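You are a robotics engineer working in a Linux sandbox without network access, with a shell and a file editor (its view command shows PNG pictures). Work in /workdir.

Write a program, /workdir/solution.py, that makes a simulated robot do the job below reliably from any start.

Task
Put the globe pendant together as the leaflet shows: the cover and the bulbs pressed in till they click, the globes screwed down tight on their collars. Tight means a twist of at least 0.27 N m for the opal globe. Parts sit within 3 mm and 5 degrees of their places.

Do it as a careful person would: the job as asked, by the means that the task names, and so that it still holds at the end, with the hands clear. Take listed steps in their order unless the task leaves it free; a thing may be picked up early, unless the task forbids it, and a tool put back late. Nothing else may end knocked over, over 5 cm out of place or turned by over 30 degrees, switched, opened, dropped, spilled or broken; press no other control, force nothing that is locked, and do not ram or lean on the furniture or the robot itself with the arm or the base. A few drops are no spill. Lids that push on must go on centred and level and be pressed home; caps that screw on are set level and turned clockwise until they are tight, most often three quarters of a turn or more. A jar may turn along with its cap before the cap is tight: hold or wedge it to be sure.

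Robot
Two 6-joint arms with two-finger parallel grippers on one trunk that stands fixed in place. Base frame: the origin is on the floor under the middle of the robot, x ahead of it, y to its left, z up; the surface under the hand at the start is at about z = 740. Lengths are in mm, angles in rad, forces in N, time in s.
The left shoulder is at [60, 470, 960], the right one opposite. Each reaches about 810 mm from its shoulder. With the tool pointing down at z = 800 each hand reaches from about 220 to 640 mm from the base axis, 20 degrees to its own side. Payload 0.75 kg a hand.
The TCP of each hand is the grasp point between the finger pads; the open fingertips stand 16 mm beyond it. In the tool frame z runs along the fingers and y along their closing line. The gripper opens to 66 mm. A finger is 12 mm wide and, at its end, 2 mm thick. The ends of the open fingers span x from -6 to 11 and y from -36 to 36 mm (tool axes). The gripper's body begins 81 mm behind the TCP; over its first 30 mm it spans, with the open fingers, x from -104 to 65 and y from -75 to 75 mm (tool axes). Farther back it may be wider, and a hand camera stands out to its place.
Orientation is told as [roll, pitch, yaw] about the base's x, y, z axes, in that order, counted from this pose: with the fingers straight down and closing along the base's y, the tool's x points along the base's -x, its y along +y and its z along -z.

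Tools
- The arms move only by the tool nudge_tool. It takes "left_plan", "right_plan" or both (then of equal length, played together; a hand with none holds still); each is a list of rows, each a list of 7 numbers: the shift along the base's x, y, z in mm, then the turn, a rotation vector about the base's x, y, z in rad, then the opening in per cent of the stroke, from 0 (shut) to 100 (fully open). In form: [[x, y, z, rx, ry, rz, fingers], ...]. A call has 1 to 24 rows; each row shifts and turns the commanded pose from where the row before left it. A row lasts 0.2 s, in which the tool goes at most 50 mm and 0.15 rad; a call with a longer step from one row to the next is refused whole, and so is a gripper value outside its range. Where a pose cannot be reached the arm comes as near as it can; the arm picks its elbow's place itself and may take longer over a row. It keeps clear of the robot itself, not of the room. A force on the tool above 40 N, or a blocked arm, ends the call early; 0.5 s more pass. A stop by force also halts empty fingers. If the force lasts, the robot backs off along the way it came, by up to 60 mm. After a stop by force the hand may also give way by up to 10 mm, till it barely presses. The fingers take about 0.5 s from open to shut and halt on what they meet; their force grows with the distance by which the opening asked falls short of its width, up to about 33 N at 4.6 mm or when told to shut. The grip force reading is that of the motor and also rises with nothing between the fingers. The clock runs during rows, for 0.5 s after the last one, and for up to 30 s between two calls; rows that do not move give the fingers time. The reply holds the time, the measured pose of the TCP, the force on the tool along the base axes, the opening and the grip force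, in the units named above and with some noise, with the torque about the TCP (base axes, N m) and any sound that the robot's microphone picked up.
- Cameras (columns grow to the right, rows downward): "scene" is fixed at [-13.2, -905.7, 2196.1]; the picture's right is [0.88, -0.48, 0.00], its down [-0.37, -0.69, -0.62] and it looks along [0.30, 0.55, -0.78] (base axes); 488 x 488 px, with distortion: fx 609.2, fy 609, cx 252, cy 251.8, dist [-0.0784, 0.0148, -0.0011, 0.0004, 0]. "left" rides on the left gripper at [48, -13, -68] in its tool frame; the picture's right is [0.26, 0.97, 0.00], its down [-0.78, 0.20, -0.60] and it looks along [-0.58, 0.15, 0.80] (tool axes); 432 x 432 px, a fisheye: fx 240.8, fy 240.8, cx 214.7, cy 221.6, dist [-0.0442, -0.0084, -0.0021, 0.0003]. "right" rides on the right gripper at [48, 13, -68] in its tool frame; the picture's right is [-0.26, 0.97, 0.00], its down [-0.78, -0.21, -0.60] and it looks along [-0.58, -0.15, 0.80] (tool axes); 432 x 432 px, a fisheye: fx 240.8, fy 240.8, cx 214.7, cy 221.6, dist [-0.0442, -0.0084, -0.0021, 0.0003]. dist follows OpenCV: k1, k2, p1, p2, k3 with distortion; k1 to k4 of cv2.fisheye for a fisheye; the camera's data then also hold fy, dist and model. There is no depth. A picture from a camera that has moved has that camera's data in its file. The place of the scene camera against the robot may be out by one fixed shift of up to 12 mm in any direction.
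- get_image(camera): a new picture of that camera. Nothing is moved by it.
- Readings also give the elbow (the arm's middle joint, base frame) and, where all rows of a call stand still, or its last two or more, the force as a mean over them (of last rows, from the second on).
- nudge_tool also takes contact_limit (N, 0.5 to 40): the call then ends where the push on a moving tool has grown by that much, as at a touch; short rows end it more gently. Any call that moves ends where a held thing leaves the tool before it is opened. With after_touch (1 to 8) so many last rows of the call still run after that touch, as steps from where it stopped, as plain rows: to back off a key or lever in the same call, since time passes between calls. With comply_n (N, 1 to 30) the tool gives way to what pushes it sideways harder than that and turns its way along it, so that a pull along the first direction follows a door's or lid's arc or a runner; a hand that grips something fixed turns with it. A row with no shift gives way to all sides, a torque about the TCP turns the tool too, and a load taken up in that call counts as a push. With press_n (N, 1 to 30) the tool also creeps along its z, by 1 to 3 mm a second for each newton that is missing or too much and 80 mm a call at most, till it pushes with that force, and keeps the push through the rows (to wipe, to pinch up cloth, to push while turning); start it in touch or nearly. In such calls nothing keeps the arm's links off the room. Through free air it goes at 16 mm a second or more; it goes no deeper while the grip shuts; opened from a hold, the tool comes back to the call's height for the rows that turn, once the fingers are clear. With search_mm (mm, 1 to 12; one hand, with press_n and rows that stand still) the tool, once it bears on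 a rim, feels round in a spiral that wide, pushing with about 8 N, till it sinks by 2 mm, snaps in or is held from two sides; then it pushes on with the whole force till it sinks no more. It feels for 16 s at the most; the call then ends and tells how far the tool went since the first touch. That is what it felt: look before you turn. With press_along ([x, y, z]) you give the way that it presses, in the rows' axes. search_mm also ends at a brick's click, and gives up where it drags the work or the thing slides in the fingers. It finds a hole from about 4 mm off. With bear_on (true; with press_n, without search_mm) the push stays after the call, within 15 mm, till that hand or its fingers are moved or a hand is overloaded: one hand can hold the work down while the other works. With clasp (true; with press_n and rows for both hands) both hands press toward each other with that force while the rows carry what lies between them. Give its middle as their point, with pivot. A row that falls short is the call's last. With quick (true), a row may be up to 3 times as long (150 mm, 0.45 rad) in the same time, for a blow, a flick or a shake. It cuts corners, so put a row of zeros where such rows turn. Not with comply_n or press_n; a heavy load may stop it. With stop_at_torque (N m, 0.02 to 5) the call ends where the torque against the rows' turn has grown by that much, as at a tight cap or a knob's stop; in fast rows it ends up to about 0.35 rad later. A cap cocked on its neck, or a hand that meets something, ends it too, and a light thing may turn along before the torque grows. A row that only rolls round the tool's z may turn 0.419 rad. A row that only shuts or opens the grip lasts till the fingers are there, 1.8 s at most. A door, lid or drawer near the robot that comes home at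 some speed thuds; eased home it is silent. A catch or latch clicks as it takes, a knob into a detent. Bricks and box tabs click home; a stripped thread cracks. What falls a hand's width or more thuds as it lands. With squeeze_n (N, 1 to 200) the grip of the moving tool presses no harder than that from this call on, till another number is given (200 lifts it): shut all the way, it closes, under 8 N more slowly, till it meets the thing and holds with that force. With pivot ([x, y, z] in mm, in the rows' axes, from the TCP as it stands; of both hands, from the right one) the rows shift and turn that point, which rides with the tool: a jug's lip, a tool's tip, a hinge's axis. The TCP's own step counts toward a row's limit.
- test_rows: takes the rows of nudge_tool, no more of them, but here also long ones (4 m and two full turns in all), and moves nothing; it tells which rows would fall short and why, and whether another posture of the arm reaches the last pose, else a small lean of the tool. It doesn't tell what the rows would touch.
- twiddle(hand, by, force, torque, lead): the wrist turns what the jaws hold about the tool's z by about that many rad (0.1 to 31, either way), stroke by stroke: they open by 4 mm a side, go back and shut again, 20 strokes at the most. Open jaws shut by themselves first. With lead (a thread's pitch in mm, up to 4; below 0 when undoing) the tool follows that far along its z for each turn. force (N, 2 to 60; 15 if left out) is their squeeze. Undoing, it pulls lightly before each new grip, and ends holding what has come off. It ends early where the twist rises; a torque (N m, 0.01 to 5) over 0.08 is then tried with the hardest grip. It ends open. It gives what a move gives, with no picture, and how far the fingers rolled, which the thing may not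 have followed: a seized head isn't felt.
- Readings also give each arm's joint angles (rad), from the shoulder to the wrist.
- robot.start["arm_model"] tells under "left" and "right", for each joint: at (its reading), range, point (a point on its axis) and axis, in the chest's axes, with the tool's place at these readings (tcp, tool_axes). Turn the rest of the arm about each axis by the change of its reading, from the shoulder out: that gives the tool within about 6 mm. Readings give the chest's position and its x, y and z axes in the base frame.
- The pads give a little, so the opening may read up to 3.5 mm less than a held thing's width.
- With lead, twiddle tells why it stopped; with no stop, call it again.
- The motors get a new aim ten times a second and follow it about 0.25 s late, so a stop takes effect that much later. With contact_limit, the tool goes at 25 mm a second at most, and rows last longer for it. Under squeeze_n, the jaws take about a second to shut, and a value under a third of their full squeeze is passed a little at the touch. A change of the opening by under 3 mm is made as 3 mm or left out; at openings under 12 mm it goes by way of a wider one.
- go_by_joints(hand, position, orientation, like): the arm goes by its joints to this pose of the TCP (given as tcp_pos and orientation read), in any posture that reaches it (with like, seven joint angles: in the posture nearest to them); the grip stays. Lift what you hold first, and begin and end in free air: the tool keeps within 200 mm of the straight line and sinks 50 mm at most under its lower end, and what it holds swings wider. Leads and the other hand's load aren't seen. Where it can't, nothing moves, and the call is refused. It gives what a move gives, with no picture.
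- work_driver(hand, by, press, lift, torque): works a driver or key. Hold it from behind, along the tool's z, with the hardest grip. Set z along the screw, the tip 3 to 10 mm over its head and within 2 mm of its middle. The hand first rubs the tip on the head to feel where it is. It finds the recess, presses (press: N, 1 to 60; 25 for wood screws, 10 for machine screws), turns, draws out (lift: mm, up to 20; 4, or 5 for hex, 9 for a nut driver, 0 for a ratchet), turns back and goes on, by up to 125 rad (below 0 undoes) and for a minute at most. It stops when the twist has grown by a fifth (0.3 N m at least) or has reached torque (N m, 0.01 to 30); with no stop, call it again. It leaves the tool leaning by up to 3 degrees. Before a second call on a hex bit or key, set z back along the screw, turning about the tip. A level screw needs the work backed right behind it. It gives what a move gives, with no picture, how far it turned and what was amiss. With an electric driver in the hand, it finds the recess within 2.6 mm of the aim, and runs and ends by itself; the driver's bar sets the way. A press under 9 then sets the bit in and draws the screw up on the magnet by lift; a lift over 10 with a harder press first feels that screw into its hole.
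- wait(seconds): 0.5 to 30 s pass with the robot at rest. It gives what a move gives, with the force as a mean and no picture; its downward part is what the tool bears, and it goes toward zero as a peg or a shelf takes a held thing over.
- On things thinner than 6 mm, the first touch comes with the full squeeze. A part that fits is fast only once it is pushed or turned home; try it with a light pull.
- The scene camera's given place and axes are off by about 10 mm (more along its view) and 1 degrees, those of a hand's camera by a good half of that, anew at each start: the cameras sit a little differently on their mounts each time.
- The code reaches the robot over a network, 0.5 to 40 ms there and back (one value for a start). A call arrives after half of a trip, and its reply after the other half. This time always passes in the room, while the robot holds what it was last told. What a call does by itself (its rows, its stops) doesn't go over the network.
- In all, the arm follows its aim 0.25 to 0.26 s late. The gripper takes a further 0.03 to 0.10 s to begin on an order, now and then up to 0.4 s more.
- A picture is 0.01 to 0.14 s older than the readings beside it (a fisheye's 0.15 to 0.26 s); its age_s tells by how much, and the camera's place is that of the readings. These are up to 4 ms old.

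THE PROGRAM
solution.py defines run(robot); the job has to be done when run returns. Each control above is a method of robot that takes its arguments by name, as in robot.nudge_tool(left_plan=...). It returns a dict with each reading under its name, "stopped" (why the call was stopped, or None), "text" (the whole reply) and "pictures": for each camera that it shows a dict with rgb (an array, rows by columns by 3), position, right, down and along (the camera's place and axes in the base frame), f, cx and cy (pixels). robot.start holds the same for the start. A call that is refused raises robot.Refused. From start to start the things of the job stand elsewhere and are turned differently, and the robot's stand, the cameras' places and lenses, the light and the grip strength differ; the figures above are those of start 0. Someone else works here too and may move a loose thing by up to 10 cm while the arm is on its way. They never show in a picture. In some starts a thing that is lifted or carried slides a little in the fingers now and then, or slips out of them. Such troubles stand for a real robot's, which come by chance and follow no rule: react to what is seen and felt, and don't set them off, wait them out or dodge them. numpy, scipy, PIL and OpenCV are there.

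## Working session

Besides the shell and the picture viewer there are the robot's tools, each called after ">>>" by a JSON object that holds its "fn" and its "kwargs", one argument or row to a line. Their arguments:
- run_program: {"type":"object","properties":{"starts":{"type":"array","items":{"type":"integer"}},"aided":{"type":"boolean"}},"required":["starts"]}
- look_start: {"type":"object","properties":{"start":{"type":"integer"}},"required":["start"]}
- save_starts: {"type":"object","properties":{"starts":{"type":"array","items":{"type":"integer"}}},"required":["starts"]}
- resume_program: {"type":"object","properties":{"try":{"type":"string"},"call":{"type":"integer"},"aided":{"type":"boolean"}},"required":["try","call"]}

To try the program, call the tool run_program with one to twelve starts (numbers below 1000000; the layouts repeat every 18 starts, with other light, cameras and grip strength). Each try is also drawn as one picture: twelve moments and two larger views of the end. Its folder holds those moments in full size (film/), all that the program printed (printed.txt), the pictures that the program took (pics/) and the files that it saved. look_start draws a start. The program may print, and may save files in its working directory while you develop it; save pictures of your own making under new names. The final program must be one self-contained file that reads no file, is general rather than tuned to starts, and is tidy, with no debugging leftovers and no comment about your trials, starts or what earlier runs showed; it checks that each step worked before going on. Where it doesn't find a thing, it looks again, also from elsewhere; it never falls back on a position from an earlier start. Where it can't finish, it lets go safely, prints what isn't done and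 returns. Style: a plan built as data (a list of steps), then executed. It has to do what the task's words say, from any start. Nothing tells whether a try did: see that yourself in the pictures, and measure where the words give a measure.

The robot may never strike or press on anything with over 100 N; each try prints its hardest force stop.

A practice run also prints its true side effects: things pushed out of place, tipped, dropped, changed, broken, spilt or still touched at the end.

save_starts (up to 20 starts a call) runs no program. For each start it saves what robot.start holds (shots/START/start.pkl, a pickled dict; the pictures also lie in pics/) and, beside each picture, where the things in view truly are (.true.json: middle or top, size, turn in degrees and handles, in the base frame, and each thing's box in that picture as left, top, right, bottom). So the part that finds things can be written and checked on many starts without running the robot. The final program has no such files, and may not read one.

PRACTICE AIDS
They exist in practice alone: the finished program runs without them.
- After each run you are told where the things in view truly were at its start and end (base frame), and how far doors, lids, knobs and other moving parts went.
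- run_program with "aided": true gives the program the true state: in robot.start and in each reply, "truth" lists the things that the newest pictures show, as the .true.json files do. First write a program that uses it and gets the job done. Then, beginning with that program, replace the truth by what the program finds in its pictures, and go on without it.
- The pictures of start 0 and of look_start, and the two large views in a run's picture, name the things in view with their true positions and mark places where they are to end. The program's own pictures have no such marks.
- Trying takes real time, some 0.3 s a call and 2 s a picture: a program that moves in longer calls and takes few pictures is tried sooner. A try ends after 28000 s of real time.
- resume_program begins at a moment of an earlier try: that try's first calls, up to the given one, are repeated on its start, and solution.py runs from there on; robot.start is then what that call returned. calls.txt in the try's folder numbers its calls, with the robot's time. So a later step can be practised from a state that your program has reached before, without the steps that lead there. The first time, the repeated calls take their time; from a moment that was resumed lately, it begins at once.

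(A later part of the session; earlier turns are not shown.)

```bash
cd /workdir && cat src/e_find.py src/f_world.py
```

```text
# ---------------------------------------------------------------------------------------------- finding things

CELL, CORNER, CELLS = 2.5, np.array([140.0, -720.0]), (290, 590)


def table_grid(height):
    """Points over the whole table, rows along x and columns along y."""
    return np.dstack([np.moveaxis(np.indices(CELLS), 0, -1) * CELL + CORNER, np.full(CELLS, TABLE + height)])


def mean_over(image, reach, region):
    """Each cell's mean over a region round it, given as a test of the offsets x and y."""
    count = int(reach / CELL) + 1
    kernel = np.float32(region(*np.mgrid[-count:count + 1, -count:count + 1] * CELL))
    return cv2.filter2D(np.float32(image), -1, kernel / kernel.sum())


def ring_mean(image, inner, outer):
    return mean_over(image, outer, lambda x, y: (np.hypot(x, y) >= inner) & (np.hypot(x, y) <= outer))


def peaks(score, least, spacing):
    tops = (score >= cv2.dilate(score, np.ones((spacing, spacing), np.uint8))) & (score > least)
    kept = []
    for cell in sorted(map(tuple, np.argwhere(tops)), key=lambda cell: -score[cell]):
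        if all(norm(np.subtract(cell, other)) > spacing / 2 for other in kept):
            kept.append(cell)
    return kept


def doubts(across, height, tilt_by=0.0, spin_by=0.0):
    return np.array([across, across, height, tilt_by * DEG, tilt_by * DEG, spin_by * DEG])


def spot_collars(view):
    grid = table_grid(9)
    brass = view.sample(view.maps["brass"] * view.clear, view.project(grid))
    score = ring_mean(brass, 13, 19) - np.maximum(0.7 * ring_mean(brass, 0, 6), ring_mean(brass, 26, 31))
    for cell in peaks(score, 0.35, 13)[:10]:
        yield Fit([view], collar_outline, frame(grid[cell] - 4.5 * UP), doubts(30, 30), (3, 2, 1.5))


def spot_globes(view):
    depth = cv2.distanceTransform(np.uint8(view.maps["white"] * view.clear > 0.5), cv2.DIST_L2, 5)
    for cell in peaks(depth, 6, 13)[:40]:
        guess = view.at_height(cell[::-1], TABLE + FOOT["globe"])
        radius = view.focal[0] * 30 / norm(guess - view.eye)
        if 0.55 < depth[cell] / radius < 1.3 and radius > 10:
            yield Fit([view], globe_outline, frame(guess), doubts(40, 40), (int(radius / 2), 4, 2, 1.5))


class Sighting:
    """What one picture tells of a thing: its pose before the camera, and how firmly the edges hold it there."""

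    def __init__(self, kind, view, fit):
        self.kind, self.view, self.pose = kind, view, inverse(view.pose) @ fit.pose
        root = np.linalg.qr(np.vstack([fit.equations * (20 / fit.hits) ** 0.25, np.diag([2.5] + [0] * 7)]), "r")
        self.firmness, self.rest = root[1:7, 1:7] @ np.kron(np.eye(2), view.pose[:3, :3]), root[1:7, 7]

    @property
    def place(self):
        return (self.view.pose @ self.pose)[:3, 3]


def sightings_in(view):
    found = []
    for kind, spot in (("collar", spot_collars), ("globe", spot_globes)):
        for fit in spot(view):
            if (fit.support > 0.7 and fit.seen > 0.7 and abs(fit.place[2] - TABLE - FOOT[kind]) < 70
                    and all(norm(fit.place - other.place) > 25 for other in found)):
                found.append(Sighting(kind, view, fit))
    return found


def clusters(sightings, radius):
    groups, rest = [], list(sightings)
    while rest:
        places, kinds = np.array([s.place for s in rest]), np.array([s.kind for s in rest])
        close = (norm((places - places[:, None])[..., :2]) < radius) & (kinds == kinds[:, None])
        groups.append([s for s, member in zip(rest, close[close.sum(1).argmax()]) if member])
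        rest = [s for s in rest if s not in groups[-1]]
    return groups


def calibrate_mount(arm, views):
    """Find how the camera sits on the hand from how it sees the open fingers."""
    nominal = MOUNTS[arm.hand]
    views = [view.altered(pose=nominal, clear=view.lens, maps={"dark": ramp(view.maps["dark"], 0, 0.25)})
             for view in views if view.arm is arm]
    best = max((Fit(views, lambda eye: fingers_outline(eye, views[0].width), frame([0, y, z]), doubts(8, 8, 0.4, 0.4),
                    (25, 12, 6, 3, 2)) for y, z in product((-7, 0, 7), repeat=2)), key=lambda fit: fit.support)
    if best.support < 0.6:
        raise Setback(f"the {arm.hand} camera does not show the fingers")
    arm.errors[9:] = change(nominal, inverse(best.pose) @ nominal)


def calibrate_joints(arms, views, groups):
    """Find the errors of both arms with which the sightings of each thing agree."""
    sightings = [s for group in groups for s in group]
    group_of = np.repeat(np.arange(len(groups)), [len(group) for group in groups])
    seen, firmness, rest, q = (np.array(column) for column in
                               zip(*[(s.pose, s.firmness, s.rest, s.view.q) for s in sightings]))
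    owners = [np.array([s.view.arm is arm for s in sightings]) for arm in arms]
    heights = np.array([TABLE + FOOT.get(group[0].kind, 0) for group in groups])
    leeway = np.array([1.5 if group[0].kind == "globe" else 0.3 for group in groups])
    usual = np.tile(np.r_[np.array([1, 0.5, 0.5, 2.5, 1.5, 3]) * DEG, 4.5, 4.5, 3], 2)
    first = np.array([[*np.median([s.place for s in group], 0), bearing((group[0].view.pose @ group[0].pose)[:, 0])]
                      for group in groups])

    def misfit(x):
        things, expected = x[18:].reshape(-1, 4), np.zeros_like(seen)
        poses = frame(things[:, :3], rot(2, things[:, 3]))[group_of]
        for arm, own, errors in zip(arms, owners, (x[:18] * usual).reshape(2, 9)):
            expected[own] = inverse(arm.pose_at(q[own], errors) @ arm.mount()) @ poses[own]
        twist = expected @ inverse(seen)
        off = np.column_stack([(expected - seen)[:, :3, 3],
                               (twist[:, [2, 0, 1], [1, 2, 0]] - twist[:, [1, 2, 0], [2, 0, 1]]) / 2])
        return np.r_[(np.einsum("nij,nj->ni", firmness, off) + rest).ravel(), (things[:, 2] - heights) / leeway,
                     things[:, 3] - first[:, 3], np.repeat(x[:18] / 4, 16)]

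    guess = np.r_[np.ravel([arm.errors[:9] for arm in arms]) / usual, first.ravel()]
    for loss, scale in (("soft_l1", 2.0), ("cauchy", 2.0)):
        guess = least_squares(misfit, guess, loss=loss, f_scale=scale, x_scale="jac", max_nfev=40).x
    for arm, errors in zip(arms, (guess[:18] * usual).reshape(2, 9)):
        arm.errors[:9] = errors
    for view in views:
        view.locate()
    note("bundle", len(seen), np.median(norm(misfit(guess)[:6 * len(seen)].reshape(-1, 6))).round(2))  # dev
    return [Thing(group[0].kind, frame(x[:3], rot(2, x[3]))) for group, x in zip(groups, guess[18:].reshape(-1, 4))]
def from_above(views, height, image_of):
    """The pictures laid over each other as a map of the table, sharp for what lies at this height."""
    coarse, total, weights = cv2.resize(table_grid(height), None, fx=0.2, fy=0.2), 0, 1e-6
    for view in views:
        fine = cv2.resize(np.float32(np.dstack([view.project(coarse), 300 / norm(coarse - view.eye)])), CELLS[::-1])
        weight = np.atleast_3d(view.sample(view.clear, fine[..., :2]) * fine[..., 2] ** 2)
        total, weights = total + weight * np.atleast_3d(view.sample(image_of(view), fine[..., :2])), weights + weight
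    return np.squeeze(total / weights)


def slab_score(image, solid, spin):
    """How much an oblong of the solid's size stands out from its surroundings."""
    (a, b), c, s = solid[3:5], np.cos(spin), np.sin(spin)

    def band(low, high):
        return mean_over(image, np.hypot(a, b) + 20, lambda x, y: np.abs(
            np.maximum(np.abs(c * x + s * y) - a, np.abs(c * y - s * x) - b) - (low + high) / 2) < (high - low) / 2)

    return np.minimum(band(-a, 0), band(-12, 0)) - band(4, 16)


def fit_thing(thing, others, views, doubt, reaches=(6, 3, 2), outline=None):
    """Fit a thing's outline, leaving out what it or other things hide."""
    others = [other for other in others if other is not thing]
    return Fit(views, outline or OUTLINES[thing.kind], thing.pose, doubt, reaches,
               lambda pose: Solids([*others, Thing(thing.kind, pose)]))


def calibrate(arms, views):
    """First by the round parts, which show in single pictures, then by these and the slabs together."""
    for arm in arms:
        calibrate_mount(arm, views)
    for view in views:
        view.locate()
    sightings = [sighting for view in views for sighting in sightings_in(view)]
    for radius in (35, 20):
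        groups = [group for group in clusters(sightings, radius) if len(group) > 1]
        if len(groups) < 3:
            raise Setback("too few parts were seen")
        things = calibrate_joints(arms, views, groups)
    things += World().find_slabs(views)
    for _ in range(2):
        groups = []
        for thing in things:
            fits = [(view, fit_thing(thing, things, [view], doubts(5, 5, 0.5, 0.5), (8, 4, 2, 1.5)))
                    for view in views if norm(view.eye - thing.place) < 600]
            groups.append([Sighting(thing.kind, view, fit) for view, fit in fits if fit.sure > 0.5])
        things = calibrate_joints(arms, views, [group for group in groups if group])


def likely_places(views, kind, solids):
    """Where the map of the table shows a patch of about the part's size and colour."""
    heights = {"globe": (34, 48), "collar": (9, 25), "cover": (16, 34), "bulb": range(10, 60, 8)}[kind]
    scores = []
    for height in heights:
        if kind == "bulb":
            image = from_above(views, height, lambda view: np.dstack([view.colour, view.maps["thing"]]))
            core = ring_mean(image, 0, 5)
            score = 1.5 * core[..., 3] ** 3 * norm(core - ring_mean(image, 10, 15))
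        elif kind == "collar":
            image = from_above(views, height, lambda view: view.maps["brass"])
            score = ring_mean(image, 13, 19) - ring_mean(image, 25, 30)
        else:
            material, size = {"globe": ("white", 28), "cover": ("dark", 20)}[kind]
            image = from_above(views, height, lambda view: view.maps[material])
            score = ring_mean(image, 0, size) - 1.5 * ring_mean(image, size + 10, size + 18)
        likely = score >= min(0.15, score.max())
        score[likely] *= solids.gap(table_grid(height)[likely]) > 5
        scores.append(score)
    scores = np.dstack(scores)
    return [np.r_[CORNER + np.multiply(cell, CELL), TABLE + heights[scores[cell].argmax()]]
            for cell in peaks(scores.max(2), 0.15, 9)[:16 if kind == "bulb" else 8]]


# The ways in which a part can lie: its axes and the height of its middle.
RESTS = {"cover": [(np.eye(3), 10), (rot(0, np.pi / 2), 18), (rot(1, np.pi / 2), 23)], "collar": [(np.eye(3), 4.5)],
         "bulb": [(np.eye(3), 21), (rot(0, np.pi / 2), 7.5)], "globe": [(np.eye(3), 34)]}
SEATS = {"cover": np.array([[0, 0, 26.0]]), "collar": SOCKETS - 12.5 * UP, "bulb": SOCKETS + 12 * UP,
         "globe": SOCKETS + 26 * UP}


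class World:
    """What is known of the table: the canopy and the parts fitted to it, the holders and the loose parts.

    fitted tells for each filled seat, given by the part's kind and the seat's number, how high the part stands over it.
    """

    def __init__(self):
        self.canopy, self.holders, self.loose, self.fitted = None, [], [], {}
        self.bare, self.usable = np.zeros(CELLS), np.zeros(CELLS)

    def seat(self, kind, number):
        return self.canopy.pose @ frame(SEATS[kind][number])

    def vacant(self, kind):
        return [number for number in range(len(SEATS[kind])) if (kind, number) not in self.fitted]

    def things(self, but=None):
        fitted = [Thing(key[0], shifted(self.seat(*key), rise * UP)) for key, rise in self.fitted.items() if key != but]
        return [thing for thing in [self.canopy, *self.holders, *self.loose, *fitted] if thing and thing is not but]

    def without(self, parts):
        other = copy(self)
        other.loose = [part for part in self.loose if part not in parts]
        return other

    def reserving(self, places, radius):
        """This world with the table round some places kept free."""
        other, free = copy(self), np.ones(CELLS, np.uint8)
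        free[tuple(np.clip(np.int32((np.array(places)[:, :2] - CORNER) / CELL), 0, np.subtract(CELLS, 1)).T)] = 0
        other.usable = np.minimum(self.usable, CELL * cv2.distanceTransform(free, cv2.DIST_L2, 5) - radius)
        return other

    def ground(self, place, but=None, radius=3.0):
        """The height of what a foot of this radius would stand on under the place."""
        heights = np.arange(TABLE, max(place[2], TABLE + 1), 0.5)
        points = arc(place * LEVEL, *square_to(UP), radius) + heights[:, None, None] * UP
        return heights[Solids(self.things(but)).gap(points).min(1) < 0.25].max(initial=TABLE)

    def at_rest(self, part, pose):
        """A part's measured pose, set upright and onto its ground if it nearly is so."""
        if tilt(pose) > 7 * DEG:
            return pose
        pose = frame(pose[:3, 3], swing(pose[:3, 2], UP) @ pose[:3, :3])
        foot = pose[:3, 3] - FOOT[part.kind] * UP
        drop = min((foot[2] - self.ground(foot + 4 * UP, part, radius) for radius in (1, 5, 14)), key=abs)
        return shifted(pose, -drop * UP) if abs(drop) < 3 else pose

    def fit_canopy(self, views, guess, doubt, reaches, others=()):
        """Fit the canopy's outline together with those of the parts on it."""
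        parts = [Thing("canopy", np.eye(4))] + [Thing(kind, frame(SEATS[kind][number] + rise * UP))
                                                for (kind, number), rise in self.fitted.items()]

        def outline(eye):
            return [(curve + part.place, material)
                    for part in parts for curve, material in MOUNTED[part.kind](eye - part.place)]

        return Fit(views, outline, guess, doubt, reaches,
                   lambda pose: Solids([*others, *(Thing(part.kind, pose @ part.pose) for part in parts)]))

    def fit_slab(self, kind, views, guess):
        if kind != "canopy":
            return fit_thing(Thing(kind, guess), [], views, doubts(10, 0, 0, 5), (8, 4, 2))
        if self.canopy and guess[:, 0] @ self.canopy.pose[:, 0] < 0:
            guess = guess @ frame(axes=rot(2, np.pi))
        return self.fit_canopy(views, guess, doubts(10, 0, 0, 5), (8, 4, 2))

    def find_slabs(self, views):
        """The canopy, then the holders."""
        image, slabs = from_above(views, 16, lambda view: view.maps["brass"]), []
        grid, spins = table_grid(0), np.arange(0, 180, 6) * DEG
        for kind in ("canopy", "globe holder", "bulb holder"):
            scores = np.dstack([slab_score(image, SOLIDS[kind][0], spin) for spin in spins])
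            guesses = [frame(grid[cell], rot(2, spins[scores[cell].argmax()]))
                       for cell in peaks(scores.max(2), 0.15, 15)[:4]]
            guesses += [thing.pose for thing in self.things() if thing.kind == kind]
            best = max((self.fit_slab(kind, views, guess) for guess in guesses), key=lambda fit: fit.sure, default=None)
            if best and best.sure > 0.35:
                slabs.append(Thing(kind, best.pose, best.sure))
            elif kind == "canopy":
                raise Setback("the canopy was not found")
        return slabs

    def from_edge(self, place):
        """How far a place lies inside the table's edge."""
        top = cv2.morphologyEx(np.uint8(self.bare > 0.5), cv2.MORPH_OPEN, np.ones((17, 17), np.uint8), borderValue=0)
        return cv2.pointPolygonTest(cv2.convexHull(np.float32(CORNER + CELL * np.argwhere(top))), place[:2], True)

    def read(self, views):
        (self.canopy, *self.holders), self.loose = self.find_slabs(views), []
        self.bare = from_above(views, 0, lambda view: view.maps["table"])
        groups = clusters([sighting for view in views for sighting in sightings_in(view)], 18)
        for kind in ("globe", "cover", "collar", "bulb"):
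            if self.vacant(kind):
                places = [np.median([s.place for s in group], 0) for group in groups if group[0].kind == kind]
                self.find_parts(views, kind, places + likely_places(views, kind, Solids(self.things())))
        explained = np.array([Solids(self.things()).gap(rows) < 25 for rows in np.split(table_grid(10), 10)])
        self.usable = CELL * cv2.distanceTransform(np.uint8((self.bare > 0.5) | np.vstack(explained)), cv2.DIST_L2, 5)

    def has_changed(self, view, place, also=()):
        """Whether a picture shows something round a place where the table should be bare."""
        grid = table_grid(0)
        points = grid[(norm((grid - place)[..., :2]) < 75) & (self.bare > 0.85)]
        points = points[view.sees(points) & (view.shows("thing", points) > 0.7)] if len(points) else points
        return len(points) and np.sum(~Solids([*self.things(), *also]).hides(points, view.eye, 6)) * CELL ** 2 > 250

    def ways_to_lie(self, kind, place):
        ground, poses = self.ground(place), []
        for number, (axes, height) in enumerate(RESTS[kind]):
            for spin in np.arange(0, 180 if kind == "cover" else 360 if number else 1, 22.5) * DEG:
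                poses.append(frame([*place[:2], ground + height], rot(2, spin) @ axes))
        return poses

    def fit_parts(self, views, kind, places):
        """A fit of the part for each place that two pictures show."""
        doubt = doubts(8, 4, *{"cover": (2, 15), "collar": (3, 0), "bulb": (3, 12), "globe": (0, 0)}[kind])
        for poses in (self.ways_to_lie(kind, place) for place in places):
            place = poses[0][:3, 3]
            near = sorted((view for view in views if view.sees(place)), key=lambda view: norm(view.eye - place))
            if kind != "cover":
                near = [view for view in near if view.shows("dark", arc(place, *square_to(UP), 15)).mean() < 0.5]
            if len(near) > 1:
                rough = max((Fit(near[:4], OUTLINES[kind], pose, doubt, (6, 3, 2)) for pose in poses),
                            key=lambda fit: fit.sure)
                fit = fit_thing(Thing(kind, rough.pose), self.things(), near[:7], doubt, (4, 2, 1.5))
                around = (arc(fit.place, *square_to(UP), 55)[:, :2] - CORNER) / CELL
                fit.sure *= 0.7 + 0.3 * ramp(View.sample(self.bare, around[:, ::-1]).mean(), 0.1, 0.35)
                if kind == "bulb" and tilt(fit.pose) > 45 * DEG:  # bright edges and slits look much like a lying bulb
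                    fit.sure -= 0.12 if self.from_edge(fit.place) > 8 else 0.4
                yield fit

    def find_parts(self, views, kind, places):
        """Take the best fits for the parts that are still needed, after a second search round the doubtful ones."""
        fits = sorted(self.fit_parts(views, kind, places), key=lambda fit: -fit.sure)
        for fit in fits[:len(self.vacant(kind))]:
            if fit.sure < 0.7:
                fits += self.fit_parts(views, kind, [fit.place, *arc(fit.place, *square_to(UP), 9, count=5)])
        self.spare = getattr(self, "spare", {}) | {kind: []}  # dev
        for fit in sorted(fits, key=lambda fit: -fit.sure):
            core = apply(fit.pose, np.outer([-10, 0, 10, 18] if kind == "bulb" else [0], UP))
            if fit.sure > 0.4 and Solids(self.things()).gap(core).min() > 0.5:
                if sum(part.kind == kind for part in self.loose) < len(self.vacant(kind)):
                    self.loose.append(Thing(kind, self.at_rest(Thing(kind, fit.pose), fit.pose), fit.sure))
                else:  # dev
                    self.spare[kind].append((round(float(fit.sure), 2), fit.place.round().tolist()))  # dev
```

```bash
cd /workdir && cat src/g_close.py src/h_plan.py
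```

```text
# ------------------------------------------------------------------------------------------ parts from close by

def evidence(view, solids, material, points):
    """What a picture shows at some points, and whether it can see them."""
    return view.shows(material, points), view.sees(points) & ~solids.hides(points, view.eye)


def orient_bulb(pose, views, solids):
    """Which end has the white band, where the chips run, and which way the flat base stands; and how clear that is."""
    def contrast(material, first, second):
        total = 0.0
        for view in views:
            values, seen = evidence(view, solids, material, apply(pose, [*first, *second]))
            total += np.mean(np.subtract(*np.split(values, 2)) * np.logical_and(*np.split(seen, 2)))
        return total

    if tilt(pose) > 45 * DEG and contrast("plain", [15 * UP, 17 * UP], [-7 * UP, -9 * UP]) > 0:
        pose = pose @ frame(8 * UP, rot(0, np.pi))
    angles, wave = np.arange(0, 360, 5) * DEG, 0
    for view, z in product(views, CHIPS):
        outs = rot(2, angles)[..., 0]
        points = apply(pose, 7.6 * outs + z * UP)
        values, seen = evidence(view, solids, "warm", points)
        square = ramp(np.sum(outs @ pose[:3, :3].T * unit(view.eye - points), 1), 0.2, 0.45)
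        wave += np.sum(ramp(values, 1.1, 2.2) * seen * square * np.exp(4j * angles))
    pose = pose @ frame(axes=rot(2, np.angle(wave) / 4))
    ends = np.array([[x, 0, z] for x in (-4.7, 4.7) for z in (-20.3, -19, -17.5)])
    lead = 2 * contrast("plain", ends, ends[:, [1, 0, 2]])
    choices = pose @ frame(axes=rot(2, [0, np.pi / 2]))
    orient_bulb.ev = [lead]  # dev
    for view, (choice, sign) in product(views, zip(choices, (1, -1))):
        if base_outline(apply(inverse(choice), view.eye)):
            fit = Fit([view], base_outline, choice, doubts(0.1, 0.1), (2,), lambda _: solids)
            lead += sign * fit.hits * ramp(fit.support, 0.2, 0.9) / 10
    orient_bulb.ev += [lead - orient_bulb.ev[0]]  # dev
    return choices[int(lead < 0)], abs(lead)


def orient_globe(pose, views, solids):
    """Where on a globe the pictures agree on brass that is not just background; and how clear that is."""
    heights = np.linspace(-1, 1, 1500)
    ways = rot(2, 2.39996 * np.arange(1500))[..., 0] * np.sqrt(1 - heights[:, None] ** 2) + np.outer(heights, UP)
    centre, votes = pose[:3, 3], np.zeros(len(ways))
    for view in views:
        eye, points = view.eye - centre, centre + 34.3 * ways
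        warmth, seen = evidence(view, solids, "warm", points)
        behind = centre + 42 * unit(ways - np.outer(ways @ unit(eye), unit(eye)))
        unlike = sum(np.abs(view.shows(m, points) - view.shows(m, behind)) for m in ("warm", "shine"))
        vote = np.where(norm(np.cross(unit(points - view.eye), eye)) < 30, 3 * ramp(warmth, 0.75, 1.15) - 2,
                        (1.5 + 1.5 * ramp(unlike, 0.2, 0.6)) * ramp(warmth, 0.45, 0.85) - 2)
        votes += vote * seen * beside_globe(33 * ways, eye) * 150 / norm(eye)
    angles = np.arccos(np.clip(ways @ ways.T, -1, 1)) / DEG
    score = (ramp(angles, 27, 22) * (0.3 + 0.7 * ramp(angles, 10, 16))) @ votes
    air_under_it = min(solids.gap(centre - 27 * UP), centre[2] - 27 - TABLE)
    on_a_peg = solids.gap(np.r_[centre[:2], TABLE + 22]) < 0
    score[0] += 200 if on_a_peg else 5 + np.clip(15 * (air_under_it - 3.3), -60, 60)
    score[1:][heights[1:] < -0.55] = -np.inf  # at rest a globe stands on its neck or lies on its side
    best = score.argmax()
    return frame(centre, axes_along(-ways[best])), (score[best] - score[angles[best] > 30].max()) / 5


def aligned(part, others, views, doubt, outline):
    """The pictures that show a part, shifted so that they agree on its place, and its pose by them all."""
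    slides = np.outer((0, -7, 7) if part.kind == "bulb" and tilt(part.pose) > 45 * DEG else 0, part.axis)
    fits = [(view, max((fit_thing(Thing(part.kind, shifted(part.pose, slide)), others, [view], doubt, (8, 5, 3, 2),
                                  outline) for slide in slides), key=lambda fit: fit.sure)) for view in views]
    fits = [(view, fit) for view, fit in fits if fit.sure > 0.3]
    if not fits:
        raise Setback(f"a {part.kind} is no longer where it was")
    place = np.average([fit.place for _, fit in fits], 0, [norm(view.eye - fit.place) ** -3 for view, fit in fits])
    views = [view.altered(pose=shifted(view.pose, place - fit.place)) for view, fit in fits]
    guess = Thing(part.kind, frame(place, part.pose[:3, :3]))
    return views, fit_thing(guess, others, views, doubt, outline=outline).pose


def study(part, things, views):
    """A bulb's or globe's whole pose from several pictures, and how clear it is: 1 is clear enough."""
    others = [thing for thing in things if thing is not part]
    if part.kind == "globe":
        views, pose = aligned(part, others, views, doubts(4, 3), globe_outline)
        pose, clearness = orient_globe(pose, views, Solids(others))
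    else:
        pose, lenient = part.pose, [view.altered(leniency=1.0) for view in views]
        for doubt, outline in (doubts(4, 2, 3, 10), bulb_outline), (doubts(2, 1, 1, 3), chips_outline):
            views, pose = aligned(Thing("bulb", pose), others, lenient, doubt, outline)
            pose, clearness = orient_bulb(pose, views, Solids(others))
    fit = fit_thing(Thing(part.kind, pose), others, views, doubts(2, 2, 6, 6), (4, 3, 2), DETAILS[part.kind])
    study.fit = fit  # dev
    return fit.pose, clearness
# ---------------------------------------------------------------------------------------------- planning moves

# place: where the part is held. points: where in the tool that place may lie. lean: how the tool best leans when
# fitting it. rise: how far over its seat it hangs clear of it.
Hold = namedtuple("Hold", "place points lean rise")
HOLDS = {"cover": Hold(2 * UP, [TIP], 45 * DEG, 14), "collar": Hold(0 * UP, [(4, 0, 12)], 15 * DEG, 17),
         "bulb": Hold(9 * UP, [TIP], 30 * DEG, 9),
         "globe": Hold(0 * UP, [(2, 0, 4), (4, 0, 10), (7, 0, 12.5)], 40 * DEG, 41)}
Visit = namedtuple("Visit", "cost pose opening way_out")
Move = namedtuple("Move", "cost arm part pick put goal")
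HEADINGS = np.arange(0, 360, 10) * DEG
LEAST_GAP, PICK_RISE, SWING_RISE, LYING = 2.5, 12, 26, 87 * DEG
TWIST_POINT = np.array([3.0, 0, 6])  # where in the tool the middle of a globe lies while it is screwed down
BODY = Solids([Thing("robot", np.eye(4))])


def moved_to(visit, pose):
    return visit._replace(pose=pose, way_out=[shifted(pose, (stop - visit.pose)[:3, 3]) for stop in visit.way_out])


def way_up(pose):
    """The steepest way in which open fingers can leave a part."""
    return unit(UP - pose[2, 1] * pose[:3, 1])


def lean_of(pose):
    return np.arctan2(-pose[..., 2, 0], -pose[..., 2, 2])


def awkwardness(arm, q):
    """How badly a posture suits fine work; infinite where the arm cannot take it."""
    cost = (4 * ramp(q[..., 2], 0.9, 0.38) ** 2 + 3 * ramp(q[..., 4], 0.6, 0.2) + ramp(q[..., 4], 1.6, 2.0)
            + 0.4 * np.abs(q[..., 3]) + 0.2 * np.abs(q[..., 5]) + ramp(q[..., 1], 1.1, 1.2))
    cost = cost + sum(4 * ramp(np.abs(q - shunned).max(-1), 0.45, 0.15) for shunned in arm.shunned)
    return np.where(arm.chain.within(q), cost, np.inf)


class Room:
    """How much room an arm, and what it holds, has among the things on the table."""

    def __init__(self, arm, things):
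        self.arm, self.solids = arm, Solids(things)

    def gap(self, centres, radii):
        return (np.minimum(self.solids.gap(centres), centres[..., 2] - TABLE) - radii).min(-1)

    def hand_gap(self, q, width):
        balls = hand_balls(round(width))
        elbow, wrist, _, tool = self.arm.chain.links(q + self.arm.errors[:6])
        centres = np.concatenate([apply(tool, balls[:, :3]), np.linspace(wrist, elbow, 8, axis=-2)[..., 1:5, :]], -2)
        centres[..., :len(balls), 2] += 7 * (balls[:, 2] > 3)  # the fingertips may come close to what is under them
        gap = self.gap(centres + self.arm.errors[6:9], np.r_[balls[:, 3], [35] * 4])
        if centres[..., :len(balls), 0].min() < 260:  # the robot keeps well off its own base, by its readings
            to_body = BODY.gap(apply(self.arm.chain.pose(q), balls[:, :3]), 90) - 1.3 * balls[:, 3] - 4
            gap = np.minimum(gap, to_body.min(-1))
        return gap

    def held_gap(self, q, held):
        balls = part_balls(held.kind)
        return self.gap(apply(self.arm.pose_at(q) @ held.pose, balls[:, :3]), balls[:, 3])

    def visit(self, pose, width, held=None, rise=0.0):
        """The best way to and from a pose: straight up a little, then off at a slant. None if there is no room."""
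        q = self.arm.joints(pose)
        if not self.arm.chain.within(q):
            return None
        upward = way_up(pose)
        above = shifted(pose, (rise + 12) * upward)
        climb = self.arm.joints(np.linspace(pose, above, 3))
        if not self.arm.chain.within(climb).all():
            return None
        closed = self.hand_gap(climb, width).min()
        if closed < LEAST_GAP:
            return None
        for opening in np.minimum(width + np.array([16, 11, 7]), STROKE):
            least = min(closed, self.hand_gap(climb, opening).min())
            if least > (opening - width) / 2:
                break
        visits = []
        slants = sorted((0, 0.5, -0.5, 1.0, -1.0), key=lambda slant: abs(slant + 0.6 * lean_of(pose)))
        for slant in slants if least > LEAST_GAP else ():
            end = shifted(above, 65 * turn(slant * pose[:3, 1]) @ upward)
            path = self.arm.joints(np.linspace(above, end, 6))
            if self.arm.chain.within(path).all():
                gaps = self.hand_gap(path, opening)
                if held:
                    gaps = np.minimum(gaps, self.held_gap(path, held) + 4)
                gap = min(least, (gaps - np.linspace(0, 5, 6)).min())
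                if gap > LEAST_GAP:
                    cost = awkwardness(self.arm, q) + 5 * ramp(gap, 9, 2) ** 2 + ramp(gaps[-1], 25, 0)
                    visits.append(Visit(cost, pose, opening, [above, end]))
                    if gap == least and gaps[-1] > 25:
                        break
        return min(visits, key=lambda visit: visit.cost, default=None)

    def route(self, goal, width, held=None):
        """Joint angles from here to the goal, with the arm raised on the way as much as it must be."""
        start, best = self.arm.q, (-np.inf, None)
        for lift, fold in [(0, 0), *product((0.1, 0.2, 0.32, 0.45, 0.6), (0, 0.6, 1.1))]:
            raised = np.clip(np.array([start, goal]) + lift * np.array([0, -1, fold, 0, 0, 0]), Chain.LOW, Chain.HIGH)
            path = np.vstack([np.linspace(a, b, int(np.abs(b - a).max() / 0.03) + 2)[1:]
                              for a, b in zip([start, *raised], [*raised, goal])])
            gaps = self.hand_gap(path, width)
            if held:
                gaps = np.minimum(gaps, self.held_gap(path, held))
            places = self.arm.pose_at(path)[:, :3, 3]
            wanted = np.minimum(28, np.minimum(*(gaps[k] - 3 + 0.25 * norm(places - places[k]) for k in (0, -1))))
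            best = max(best, ((gaps - wanted).min(), path), key=lambda pair: pair[0])
            if best[0] >= 0:
                break
        if best[0] < -15:
            raise Setback(f"the {self.arm.hand} arm has no clear way")
        return best[1]


def grips_on(part):
    """Poses of the tool that hold a part, each with the width that it spans and a cost of its own."""
    if part.kind == "cover":
        lines = [(side * part.pose[:3, k], width, 0) for k, width in enumerate(WIDTHS["cover"]) for side in (1, -1)
                 if abs(part.pose[2, k]) < 0.5]
    else:
        width, level = WIDTHS[part.kind][0], rot(2, HEADINGS)[:, 1]
        lines = [(way, width, 0) for way in level if part.kind == "globe" or abs(way @ part.axis) < 0.06]
        if part.kind == "globe":
            lines += [(unit(way + slope * UP), width, 3) for way, slope in product(level, (-0.3, 0.3))]
        elif tilt(part.pose) > 3 * DEG:
            lines += [(side * turn(roll * part.axis) @ unit(np.cross(UP, part.axis)), width, 8 * abs(roll))
                      for side, roll in product((1, -1), (0, 0.3, -0.3))]
    hold, balls = HOLDS[part.kind], part_balls(part.kind)
    floor = (apply(part.pose, balls[:, :3])[:, 2] - balls[:, 3]).min() + 1.5
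    grips = []
    for (way, width, cost), (rank, point) in product(lines, enumerate(hold.points)):
        down = unit(way[2] * way - UP)
        axes = np.column_stack([np.cross(way, down), way, down]) @ rot(1, np.arange(-60, 51, 5) * DEG)
        poses = pinned(apply(part.pose, hold.place), axes, point)
        tips = apply(poses, [p for side in (1, -1) for p in finger_section(15.7, width + 10, side)])
        poses[:, 2, 3] += np.maximum(floor - tips[..., 2].min(1), 0)
        grips += [(pose, width, cost + 2 * rank + 0.5 * abs(lean_of(pose))) for pose in poses]
    return grips


def can_pick(arms, part, things):
    poses, widths, _ = zip(*grips_on(part))
    for arm in arms:
        room, cost = Room(arm, things), awkwardness(arm, arm.joints(np.array(poses)))
        for k in np.argsort(cost)[:np.isfinite(cost).sum()]:
            visit = room.visit(poses[k], widths[k], Thing(part.kind, inverse(poses[k]) @ part.pose), PICK_RISE)
            if visit and visit.cost < 7:
                return True
    return False


def plan_move(arms, world, part, goals, surcharges, fitting):
    """The easiest way to carry a part to one of the goals with one grip, or None. A part in hand keeps its grip."""
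    holder, best = next((arm for arm in arms if arm.held), None), None
    arms, grips = ([holder], [(holder.pose, holder.width + 2, 0)]) if holder else (arms, grips_on(part))
    for arm in arms if grips and len(goals) else ():
        picks, widths, costs = (np.array(column) for column in zip(*grips))
        if part.kind == "bulb" and not fitting:  # on its flat base it topples unless the pads face the flat sides
            costs = costs + 8 * ramp(np.abs(picks[:, :, 1] @ part.pose[:, 1]), 0.93, 0.75)
        ease = costs + awkwardness(arm, arm.joints(picks))
        kept = np.argsort(ease)[:min(np.isfinite(ease).sum(), 150000 // len(goals))]
        picks, widths, costs, ease = picks[kept], widths[kept], costs[kept], ease[kept]
        puts = np.array(goals) @ inverse(part.pose) @ picks[:, None]
        extra = np.array(surcharges) + np.where(np.abs(puts[..., 2, 1]) < 0.33, 6 * np.abs(puts[..., 2, 1]), np.inf)
        off_lean = np.abs(lean_of(puts) - HOLDS[part.kind].lean)
        lowest, highest, weight = (-12 * DEG, 66 * DEG, 3) if fitting else (-66 * DEG, 76 * DEG, 1)
        extra += np.where((lean_of(puts) > lowest) & (lean_of(puts) < highest), weight * off_lean, np.inf)
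        room, visits = Room(arm, world.things(part)), {}

        def visit(pose, k, rise):
            key = np.round(pose * [30, 30, 30, 0.5]).astype(int).tobytes()
            if key not in visits:
                visits[key] = room.visit(pose, widths[k], Thing(part.kind, inverse(picks[k]) @ part.pose), rise)
            return visits[key]

        least = ease[:, None] + extra + awkwardness(arm, arm.joints(puts))
        for k, g in zip(*np.unravel_index(np.argsort(least, axis=None), least.shape)):
            if least[k, g] >= (best.cost - 0.3 if best else np.inf) or len(visits) > (300 if best else 1200):
                break
            pick = Visit(0, picks[k], 0, []) if holder else visit(picks[k], k, PICK_RISE)
            if pick and (put := visit(puts[k, g], k, HOLDS[part.kind].rise if fitting else PICK_RISE)):
                cost = costs[k] + extra[k, g] + pick.cost + put.cost
                if not best or cost < best.cost:
                    best = Move(cost, arm, part, pick, put, goals[g])
    return best


def plan_fitting(arms, world, part, seat):
    """Take a part straight to a seat. A globe has to have stood on its neck before, which sets it level."""
    if part.kind == "globe" and tilt(part.pose) > 15 * DEG:
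        return None
    spins = (0, np.pi) if part.kind in ("cover", "bulb") else HEADINGS - bearing(seat[:, 0])
    return plan_move(arms, world, part, seat @ frame(axes=rot(2, spins)), np.zeros(len(spins)), True)


def free_places(arms, world, part, seat):
    """Bare places on the table with room round them, and their costs; with a seat, those from which it is reached."""
    grid, usable = table_grid(0)[::4, ::4].reshape(-1, 3), world.usable[::4, ::4].ravel()
    gap = np.minimum(Solids(world.things(part)).gap(grid + 10 * UP, 100), usable)
    reach = np.max([norm((grid - arm.chain.shoulder)[:, :2]) for arm in arms], 0)
    cost = 4 * ramp(gap, 90, 35) ** 2 + np.maximum(reach - 540, 0) / 40 + np.abs(grid[:, 0] - 330) / 100
    cost[gap < 38], places = np.inf, []
    for _ in range(16):
        place, surcharge = grid[cost.argmin()], cost.min()
        if np.isinf(surcharge) or len(places) == (6 if seat is None else 4):
            break
        cost[norm(grid - place) < 45] = np.inf
        if seat is None:
            places.append((place, surcharge))
            continue
        moved = Thing(part.kind, frame(place + FOOT[part.kind] * UP, seat[:3, :3]))
        if unhindered := plan_fitting(arms, world.without(world.loose), moved, seat):
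            onward = plan_fitting(arms, world.without([part]), moved, seat)
            places.append((place, surcharge + (onward.cost if onward else unhindered.cost + 12)))
    return places


def plan_parking(arms, world, part, slant=0.0, seat=None):
    """Set a part on a free place: upright and best turned as its seat is, or at a slant with its top outward."""
    axes = turn((slant - tilt(part.pose)) * unit(np.cross(UP, part.axis))) @ part.pose[:3, :3]
    balls = part_balls(part.kind)
    height = (balls[:, 3] - balls[:, :3] @ axes[2]).max()
    if slant:
        off = np.abs(wrap(HEADINGS + bearing(axes[:, 2]))) / 3
    elif part.kind in ("cover", "bulb"):
        off = np.abs(wrap(HEADINGS + bearing(axes[:, 0]) - bearing(world.canopy.pose[:, 0]), np.pi))
    else:
        off = 0 * HEADINGS
    pairs = list(product(free_places(arms, world, part, seat), zip(HEADINGS, 3 * ramp(off, 0.15, 0.8))))
    return plan_move(arms, world, part,
                     [frame(place + height * UP, rot(2, spin) @ axes) for (place, _), (spin, _) in pairs],
                     [first + second for (_, first), (_, second) in pairs], False)


def plan_clearing(arms, world, move):
    """Take a loose part out of the way of a move that was planned without regard to them."""
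    paths = [(move.arm.track(visit.pose, *visit.way_out), visit.opening) for visit in (move.put, move.pick)]
    swept = np.vstack([apply(pose, hand_balls(round(opening))[:, :3])
                       for path, opening in paths for pose in move.arm.pose_at(path)])
    world = world.reserving(swept[swept[:, 2] < TABLE + 100], 20)
    for other, (path, opening) in product(world.loose, paths):
        if other is not move.part and Room(move.arm, [other]).hand_gap(path, opening).min() < 2 * LEAST_GAP:
            if other.parkings < 4 and (clearing := plan_parking(arms, world, other)):
                return clearing
    return None


def plan_vantage(arms, world, place, distance, lean, shunned=()):
    """An arm and a visit from which its camera sees a place past the fingertips, from another side than before."""
    headings, leans, distances = np.reshape(
        np.meshgrid(HEADINGS, np.arange(-10, 61, 10) * DEG, distance + np.array([0, 30, 70])), (3, -1))
    axes = tool_axes(headings, leans)
    poses = frame(place + 5 * axes[..., 0] - distances[:, None] * axes[..., 2], axes)
    extra = 6 * np.abs(leans - lean) + (distances - distance) / 30
    for eye in shunned:
        extra += 4 * ramp(np.abs(wrap(headings - bearing(place - eye))), 60 * DEG, 0)
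    others = Solids([thing for thing in world.things() if norm(thing.place - place) > 3])
    best = (np.inf, None, None)
    for arm in arms:
        room, least = Room(arm, world.things()), extra + awkwardness(arm, arm.joints(poses))
        for k in np.argsort(least):
            if least[k] >= best[0]:
                break
            if room.hand_gap(arm.joints(poses[k]), STROKE) > 12 and (visit := room.visit(poses[k], STROKE)):
                hidden = others.hides(place + np.outer([-17, -8, 0, 10], UP), (poses[k] @ arm.mount())[:3, 3])
                best = min(best, (visit.cost + extra[k] + 3 * hidden.sum(), arm, visit), key=lambda b: b[0])
    return best[1:]


def plan_pull(arm, world, way):
    """The visits at which an arm takes the inner stem on its side and, having drawn the canopy, lets it go."""
    stem = max(apply(world.canopy.pose, [[-60, 0, 45], [60, 0, 45]]), key=lambda place: arm.side * place[1])
    poses = pinned(stem, tool_axes(*np.reshape(np.meshgrid(HEADINGS, np.arange(40, 71, 5) * DEG), (2, -1))), TIP)
    cost = awkwardness(arm, arm.joints(poses))
    rooms = [Room(arm, [*world.things(), Thing("canopy", shifted(world.canopy.pose, by))][1:]) for by in (0, way)]
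    for k in np.argsort(cost)[:np.isfinite(cost).sum()]:
        visits = [room.visit(shifted(poses[k], by), 26) for room, by in zip(rooms, (0, way))]
        if all(visits) and max(visit.cost for visit in visits) < cost[k] + 3:
            return visits
    return None


def plan_strokes(arms, world, number):
    """The arm, lean and first and last heading with which the fingers can turn a globe farthest in one go."""
    centre, best = world.seat("globe", number)[:3, 3] + 2 * UP, (0, None)
    for (stretch, worth), arm, lean in product(((0, 1), (1, 0.45)), arms, np.arange(0, 66, 5) * DEG):
        room = Room(arm, world.things(("globe", number)))
        headings = bearing(centre - arm.chain.shoulder) + np.arange(140, -141, -4) * DEG
        q, raised = (arm.joints(pinned(centre + rise * UP, tool_axes(headings, lean), TWIST_POINT))
                     for rise in (0, SWING_RISE))
        fine = arm.chain.within(q) & arm.chain.within(raised) & (q[:, 4] > 0.3)
        fine &= (q[:, 2] > 0.72 - 0.2 * stretch) & (q[:, 1] < 1.17 + 0.04 * stretch)
        if fine.any():
            fine[fine] = room.hand_gap(q[fine], STROKE) > 7
        ends = np.flatnonzero(np.diff(np.r_[0, fine, 0]))
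        for first, last in zip(headings[ends[::2]], headings[ends[1::2] - 1]):
            if first - last > max(best[0] / worth, 15 * DEG):
                ways = [room.visit(pinned(centre, tool_axes(heading, lean), TWIST_POINT), 60)
                        for heading in (first, (first + last) / 2)]
                if any(ways):
                    best = (worth * (first - last), (arm, lean, first, last, ways[0] or ways[1]))
    return best[1]
```

```bash
cd /workdir && cat src/i_bench.py
```

```text
# ------------------------------------------------------------------------------------- looking about and carrying

# Where a hand hovers to survey its half of the table: x, y outward, heading and lean in degrees. It rests at the last.
SURVEY = [(270, 500, -80, -10), (310, 60, 0, -10), (420, 110, -30, 20), (350, 230, -20, -20), (560, 230, -70, 5),
          (595, 380, -80, -10), (610, 480, -20, 0), (560, 470, -110, -20), (400, 480, 10, -15), (300, 420, 50, -10)]
ELSEWHERE = np.array([(0, 0, 0, 0), (-30, -30, 15, -5), (-15, -15, -25, -10), (0, -30, -15, 5)])


def survey_pose(arm, x, y, heading, lean):
    return frame([x, arm.side * y, TABLE + 225], tool_axes(arm.side * heading * DEG, lean * DEG))


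class Bench:
    """Both arms at the table. One works at a time, while the other rests at its own side."""

    def __init__(self, robot):
        self.arms = [Arm(robot, hand) for hand in HANDS]
        self.busy, self.world, self.views, self.surveys = list(self.arms), World(), [], 0

    def withdraw(self, arm):
        passed = []
        for stop in np.repeat(arm.way_out, 2, 0):
            if stop[2, 3] > arm.pose[2, 3] + 4:
                passed.append(arm.pose)
                arm.glide(stop, speed=110)
                if arm.held and arm.force[2] < -3 * FRICTION:
                    kind, arm.held = arm.held.kind, None
                    arm.glide(*passed[::-1], speed=50)
                    raise Setback(f"the {kind} does not come off")
        arm.way_out = []

    def travel(self, arm, pose):
        self.withdraw(arm)
        arm.follow(Room(arm, self.world.things()).route(arm.joints(pose), arm.width, arm.held))

    def rest(self, but=None):
        for arm in [arm for arm in self.busy if arm is not but]:
            self.travel(arm, survey_pose(arm, *SURVEY[-1]))
            self.busy.remove(arm)

    def look_from(self, arm, pose):
        self.rest(but=arm)
        self.busy = [arm]
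        self.travel(arm, pose)
        return arm.look()

    def open_wide(self, arm):
        self.withdraw(arm)
        if arm.opening < STROKE:
            arm.grip(STROKE)

    def look_closely(self, arm, visit):
        self.open_wide(arm)
        arm.way_out = visit.way_out
        arm.glide(visit.way_out[0], visit.pose)
        return arm.look()

    def survey(self):
        """Look over the whole table, each time from somewhat different places."""
        stops = SURVEY + ELSEWHERE[self.surveys % len(ELSEWHERE)]
        self.views, self.surveys = [], self.surveys + 1
        self.rest()
        for arm in self.arms:
            self.open_wide(arm)
        self.views = [self.look_from(arm, survey_pose(arm, *stop)) for arm in self.arms for stop in stops]
        if not self.world.canopy:
            calibrate(self.arms, self.views)
        self.world.read(self.views)
        mark("world", [a.errors.copy() for a in self.arms], [(t.kind, t.pose, t.sure) for t in self.world.things()], self.world.bare, list(self.world.fitted))  # dev
        note("SURVEY", *[f"\n    {t.kind} {t.place} t{tilt(t.pose) / DEG:.0f} s{t.sure:.2f}" for t in self.world.things()[:3] + self.world.loose])  # dev

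    def spot_again(self, part, view):
        """Correct a loose part's place by a new picture."""
        views = [view.altered(leniency=1.0 if part.kind == "bulb" else 0.2)]
        fit = max((fit_thing(part, self.world.things(), views, doubts(4, 1, 1, 3), reaches)
                   for reaches in ((7, 4, 2), (20, 10, 5, 3, 2))), key=lambda fit: fit.sure)
        note("spot", part.kind, fit.place - part.place, fit.sure, fit.seen, fit.support)  # dev
        gone = fit.support < 0.45 or norm(fit.place - part.place) > 9
        if gone and fit.seen > 0.2 or self.world.has_changed(view, part.place):
            raise Setback(f"things round a {part.kind} have moved")
        if not gone:
            part.pose = frame(fit.place, fit.pose[:3, :3] if part.kind == "cover" else part.pose[:3, :3])

    def spot_canopy(self, view, also=(), leeway=3.0):
        """The canopy's pose as this picture has it."""
        canopy, things = self.world.canopy, [*self.world.holders, *self.world.loose, *also]
        fit = max((self.world.fit_canopy([view], canopy.pose, doubts(leeway, 2, 0.7, leeway / 2), reaches, things)
                   for reaches in ((8, 4, 2, 2), (16, 10, 5, 3, 2), (32, 20, 12, 6, 3, 2))), key=lambda fit: fit.sure)
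        note("canopy", fit.place - canopy.place, turn_of(fit.pose @ inverse(canopy.pose)) / DEG, fit.sure, fit.seen)  # dev
        mark("canopy", canopy.pose, fit.pose, [(t.kind, t.pose) for t in things], dict(self.world.fitted))  # dev
        if fit.sure < 0.3:
            raise Setback("the canopy is no longer where it was")
        canopy.pose = frame([*fit.place[:2], TABLE], rot(2, bearing(fit.pose[:, 0])))
        return fit.pose

    def spot_held(self, arm, view):
        """Find how the part sits in the fingers, where it may have slid or turned."""
        held, outline = arm.held, DETAILS[arm.held.kind]
        if not arm.spans(held.kind):
            raise Setback(f"the {held.kind} has slipped")
        views = [view.altered(pose=arm.mount(), clear=view.lens, leniency=2.0)]
        doubt = np.r_[1.5, 0.5, 1.5, (1.5 + 3 * np.abs(held.axis) * (held.kind == "bulb")) * DEG]
        firm = Fit(views, outline, held.pose, doubt * (0.12 if held.sure else 0.6), (5, 3, 2))
        guesses = [held.pose]
        if firm.support < 0.6:
            guesses += [varied(frame(TIP), [x, 0, z, 0, angle, 0]) @ frame(-TIP) @ held.pose
                        for x, z, angle in product((-8, -4, 0, 4), (-4, 0, 4, 8), np.arange(-3, 4) * 0.2)]
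        slid = max((Fit(views, outline, guess, doubt * [2, 1, 2, 1, 3, 1], (10, 5, 3, 2)) for guess in guesses),
                   key=lambda fit: fit.hits * fit.support)
        shift, twist = norm(change(firm.pose, slid.pose).reshape(2, 3))
        clearer = slid.hits - shift - 0.7 * twist / DEG > 1.15 * firm.hits
        fit = slid if clearer and slid.support > max(firm.support + 0.1, 0.5) else firm
        note("held", fit.place - held.place, turn_of(fit.pose @ inverse(held.pose)) / DEG, fit.support, firm.hits, slid.hits, "w", arm.width, "SLID" * (fit is slid))  # dev
        mark("held", held.kind, held.pose, fit.pose)  # dev
        arm.held = Thing(held.kind, fit.pose, fit.support)
        return Thing(held.kind, arm.pose @ arm.held.pose)

    def inspect(self, part):
        """Look at a bulb or globe from low down, from as many sides as it takes to tell how it is turned."""
        distance = {"bulb": 45, "globe": 75}[part.kind]
        far = [view for view in self.views if part.kind == "globe" and view.sees(part.place)]
        far, views = sorted(far, key=lambda view: norm(view.eye - part.place))[:4], []
        while len(views) < 4:
            arm, visit = plan_vantage(self.arms, self.world, part.place, distance, 45 * DEG, [v.eye for v in views])
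            if not arm:
                break
            self.spot_again(part, self.look_from(arm, visit.way_out[1]))
            views.append(self.look_closely(arm, visit))
            self.spot_again(part, views[-1])
            pose, clearness = study(part, self.world.things(), views + far)
            part.pose = self.world.at_rest(part, pose)
            note("inspect", part.kind, part.place, "t%.0f y%.0f" % (tilt(pose) / DEG, bearing(pose[:, 0]) / DEG), clearness, true(part.kind, part.place))  # dev
            plain = part.kind == "globe" and clearness > 6 and tilt(pose) < 10 * DEG
            if plain or len(views) > 1 and clearness > (3 if part.kind == "globe" else 1):
                break
        part.inspected = True

    def pick(self, move):
        arm, part = move.arm, move.part
        held, visit = inverse(move.pick.pose) @ part.pose, move.pick
        note("PICK", arm.hand, part.kind, part.place, "cost", move.cost, "lean %.0f->%.0f" % (lean_of(visit.pose) / DEG, lean_of(move.put.pose) / DEG), "open", visit.opening)  # dev
        self.spot_again(part, self.look_from(arm, visit.way_out[1]))
        arm.grip(visit.opening)
        arm.way_out = moved_to(visit, part.pose @ inverse(held)).way_out
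        arm.glide(arm.way_out[0], speed=110)
        self.spot_again(part, arm.look())
        visit = moved_to(visit, part.pose @ inverse(held))
        if arm.lower(visit.pose, gate=PICK_RISE + 7, across=1.5, way=way_up(visit.pose)) > 3.5:
            raise arm.mishap(f"the fingers did not get round the {part.kind}")
        arm.grip(0)
        note("gripped", arm.width, arm.miss(visit.pose)[:3], true(part.kind, part.place))  # dev
        if not arm.spans(part.kind):
            arm.grip(visit.opening)
            raise arm.mishap(f"the fingers did not take the {part.kind}")
        self.world.loose.remove(part)
        arm.held = Thing(part.kind, inverse(arm.pose) @ part.pose, 0.0)
        arm.held.pose[1, 3] = 0
        self.withdraw(arm)
        self.spot_held(arm, arm.look())

    def release(self, arm, visit):
        """Let go, at first only so far that the part can settle between the fingers."""
        arm.relax()
        arm.held, arm.way_out = None, moved_to(visit, arm.pose).way_out
        arm.grip(arm.width + 4.5)
        arm.grip(visit.opening)
        arm.glide(arm.way_out[0], speed=110)

    def put_down(self, move):
        arm, visit = move.arm, move.put
        view = self.look_from(arm, visit.way_out[1])
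        part = self.spot_held(arm, view)
        if self.world.has_changed(view, move.goal[:3, 3], [part]):
            self.world.usable = self.world.reserving([move.goal[:3, 3]], 75).usable
            raise Setback("the free place is no longer free")
        axes = swing((visit.pose @ arm.held.pose)[:3, 2], move.goal[:3, 2]) @ visit.pose[:3, :3]
        goal = pinned(move.goal[:3, 3], axes, arm.held.place)
        arm.way_out = moved_to(visit, goal).way_out
        arm.glide(arm.way_out[0], shifted(goal, 7 * UP), speed=80)
        arm.lower(shifted(goal, -2.5 * UP), arm.held.place, across=9)
        if part.kind == "bulb":  # the least jerk of the opening hand would topple it
            arm.lift_off(arm.held.place)
        part.pose, part.parkings = arm.pose @ arm.held.pose, move.part.parkings + 1
        part.pose[2, 3], part.inspected = move.goal[2, 3], max(tilt(move.goal), tilt(move.part.pose)) < 0.1
        self.release(arm, visit)
        self.world.loose.append(part)
        self.withdraw(arm)
        self.spot_again(part, arm.look())
        note("PARKED", part.kind, part.place, true(part.kind, part.place))  # dev

    def carry(self, move):
        """Carry a part to a free place; one that has not been inspected is inspected instead."""
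        if move.part.kind in ("bulb", "globe") and not move.part.inspected:
            self.inspect(move.part)
        else:
            self.pick(move)
            self.put_down(move)

    def free_hands(self):
        """After a setback: set down what a hand still holds, or else let go and draw back."""
        for arm in self.arms:
            if arm.held and arm.width > min(WIDTHS[arm.held.kind]) / 2:
                self.withdraw(arm)
                part = Thing(arm.held.kind, arm.pose @ arm.held.pose)
                moves = (plan_parking([arm], self.world, part, slant) for slant in (0, LYING, 0.5, 1.0, 2.0, 2.6))
                if not (move := first_of(moves)):
                    raise Setback(f"there is no place to set the {part.kind} down")
                self.put_down(move)
            elif arm.opening == 0:
                arm.held = None
                arm.grip(arm.width + 12)
            self.withdraw(arm)
```

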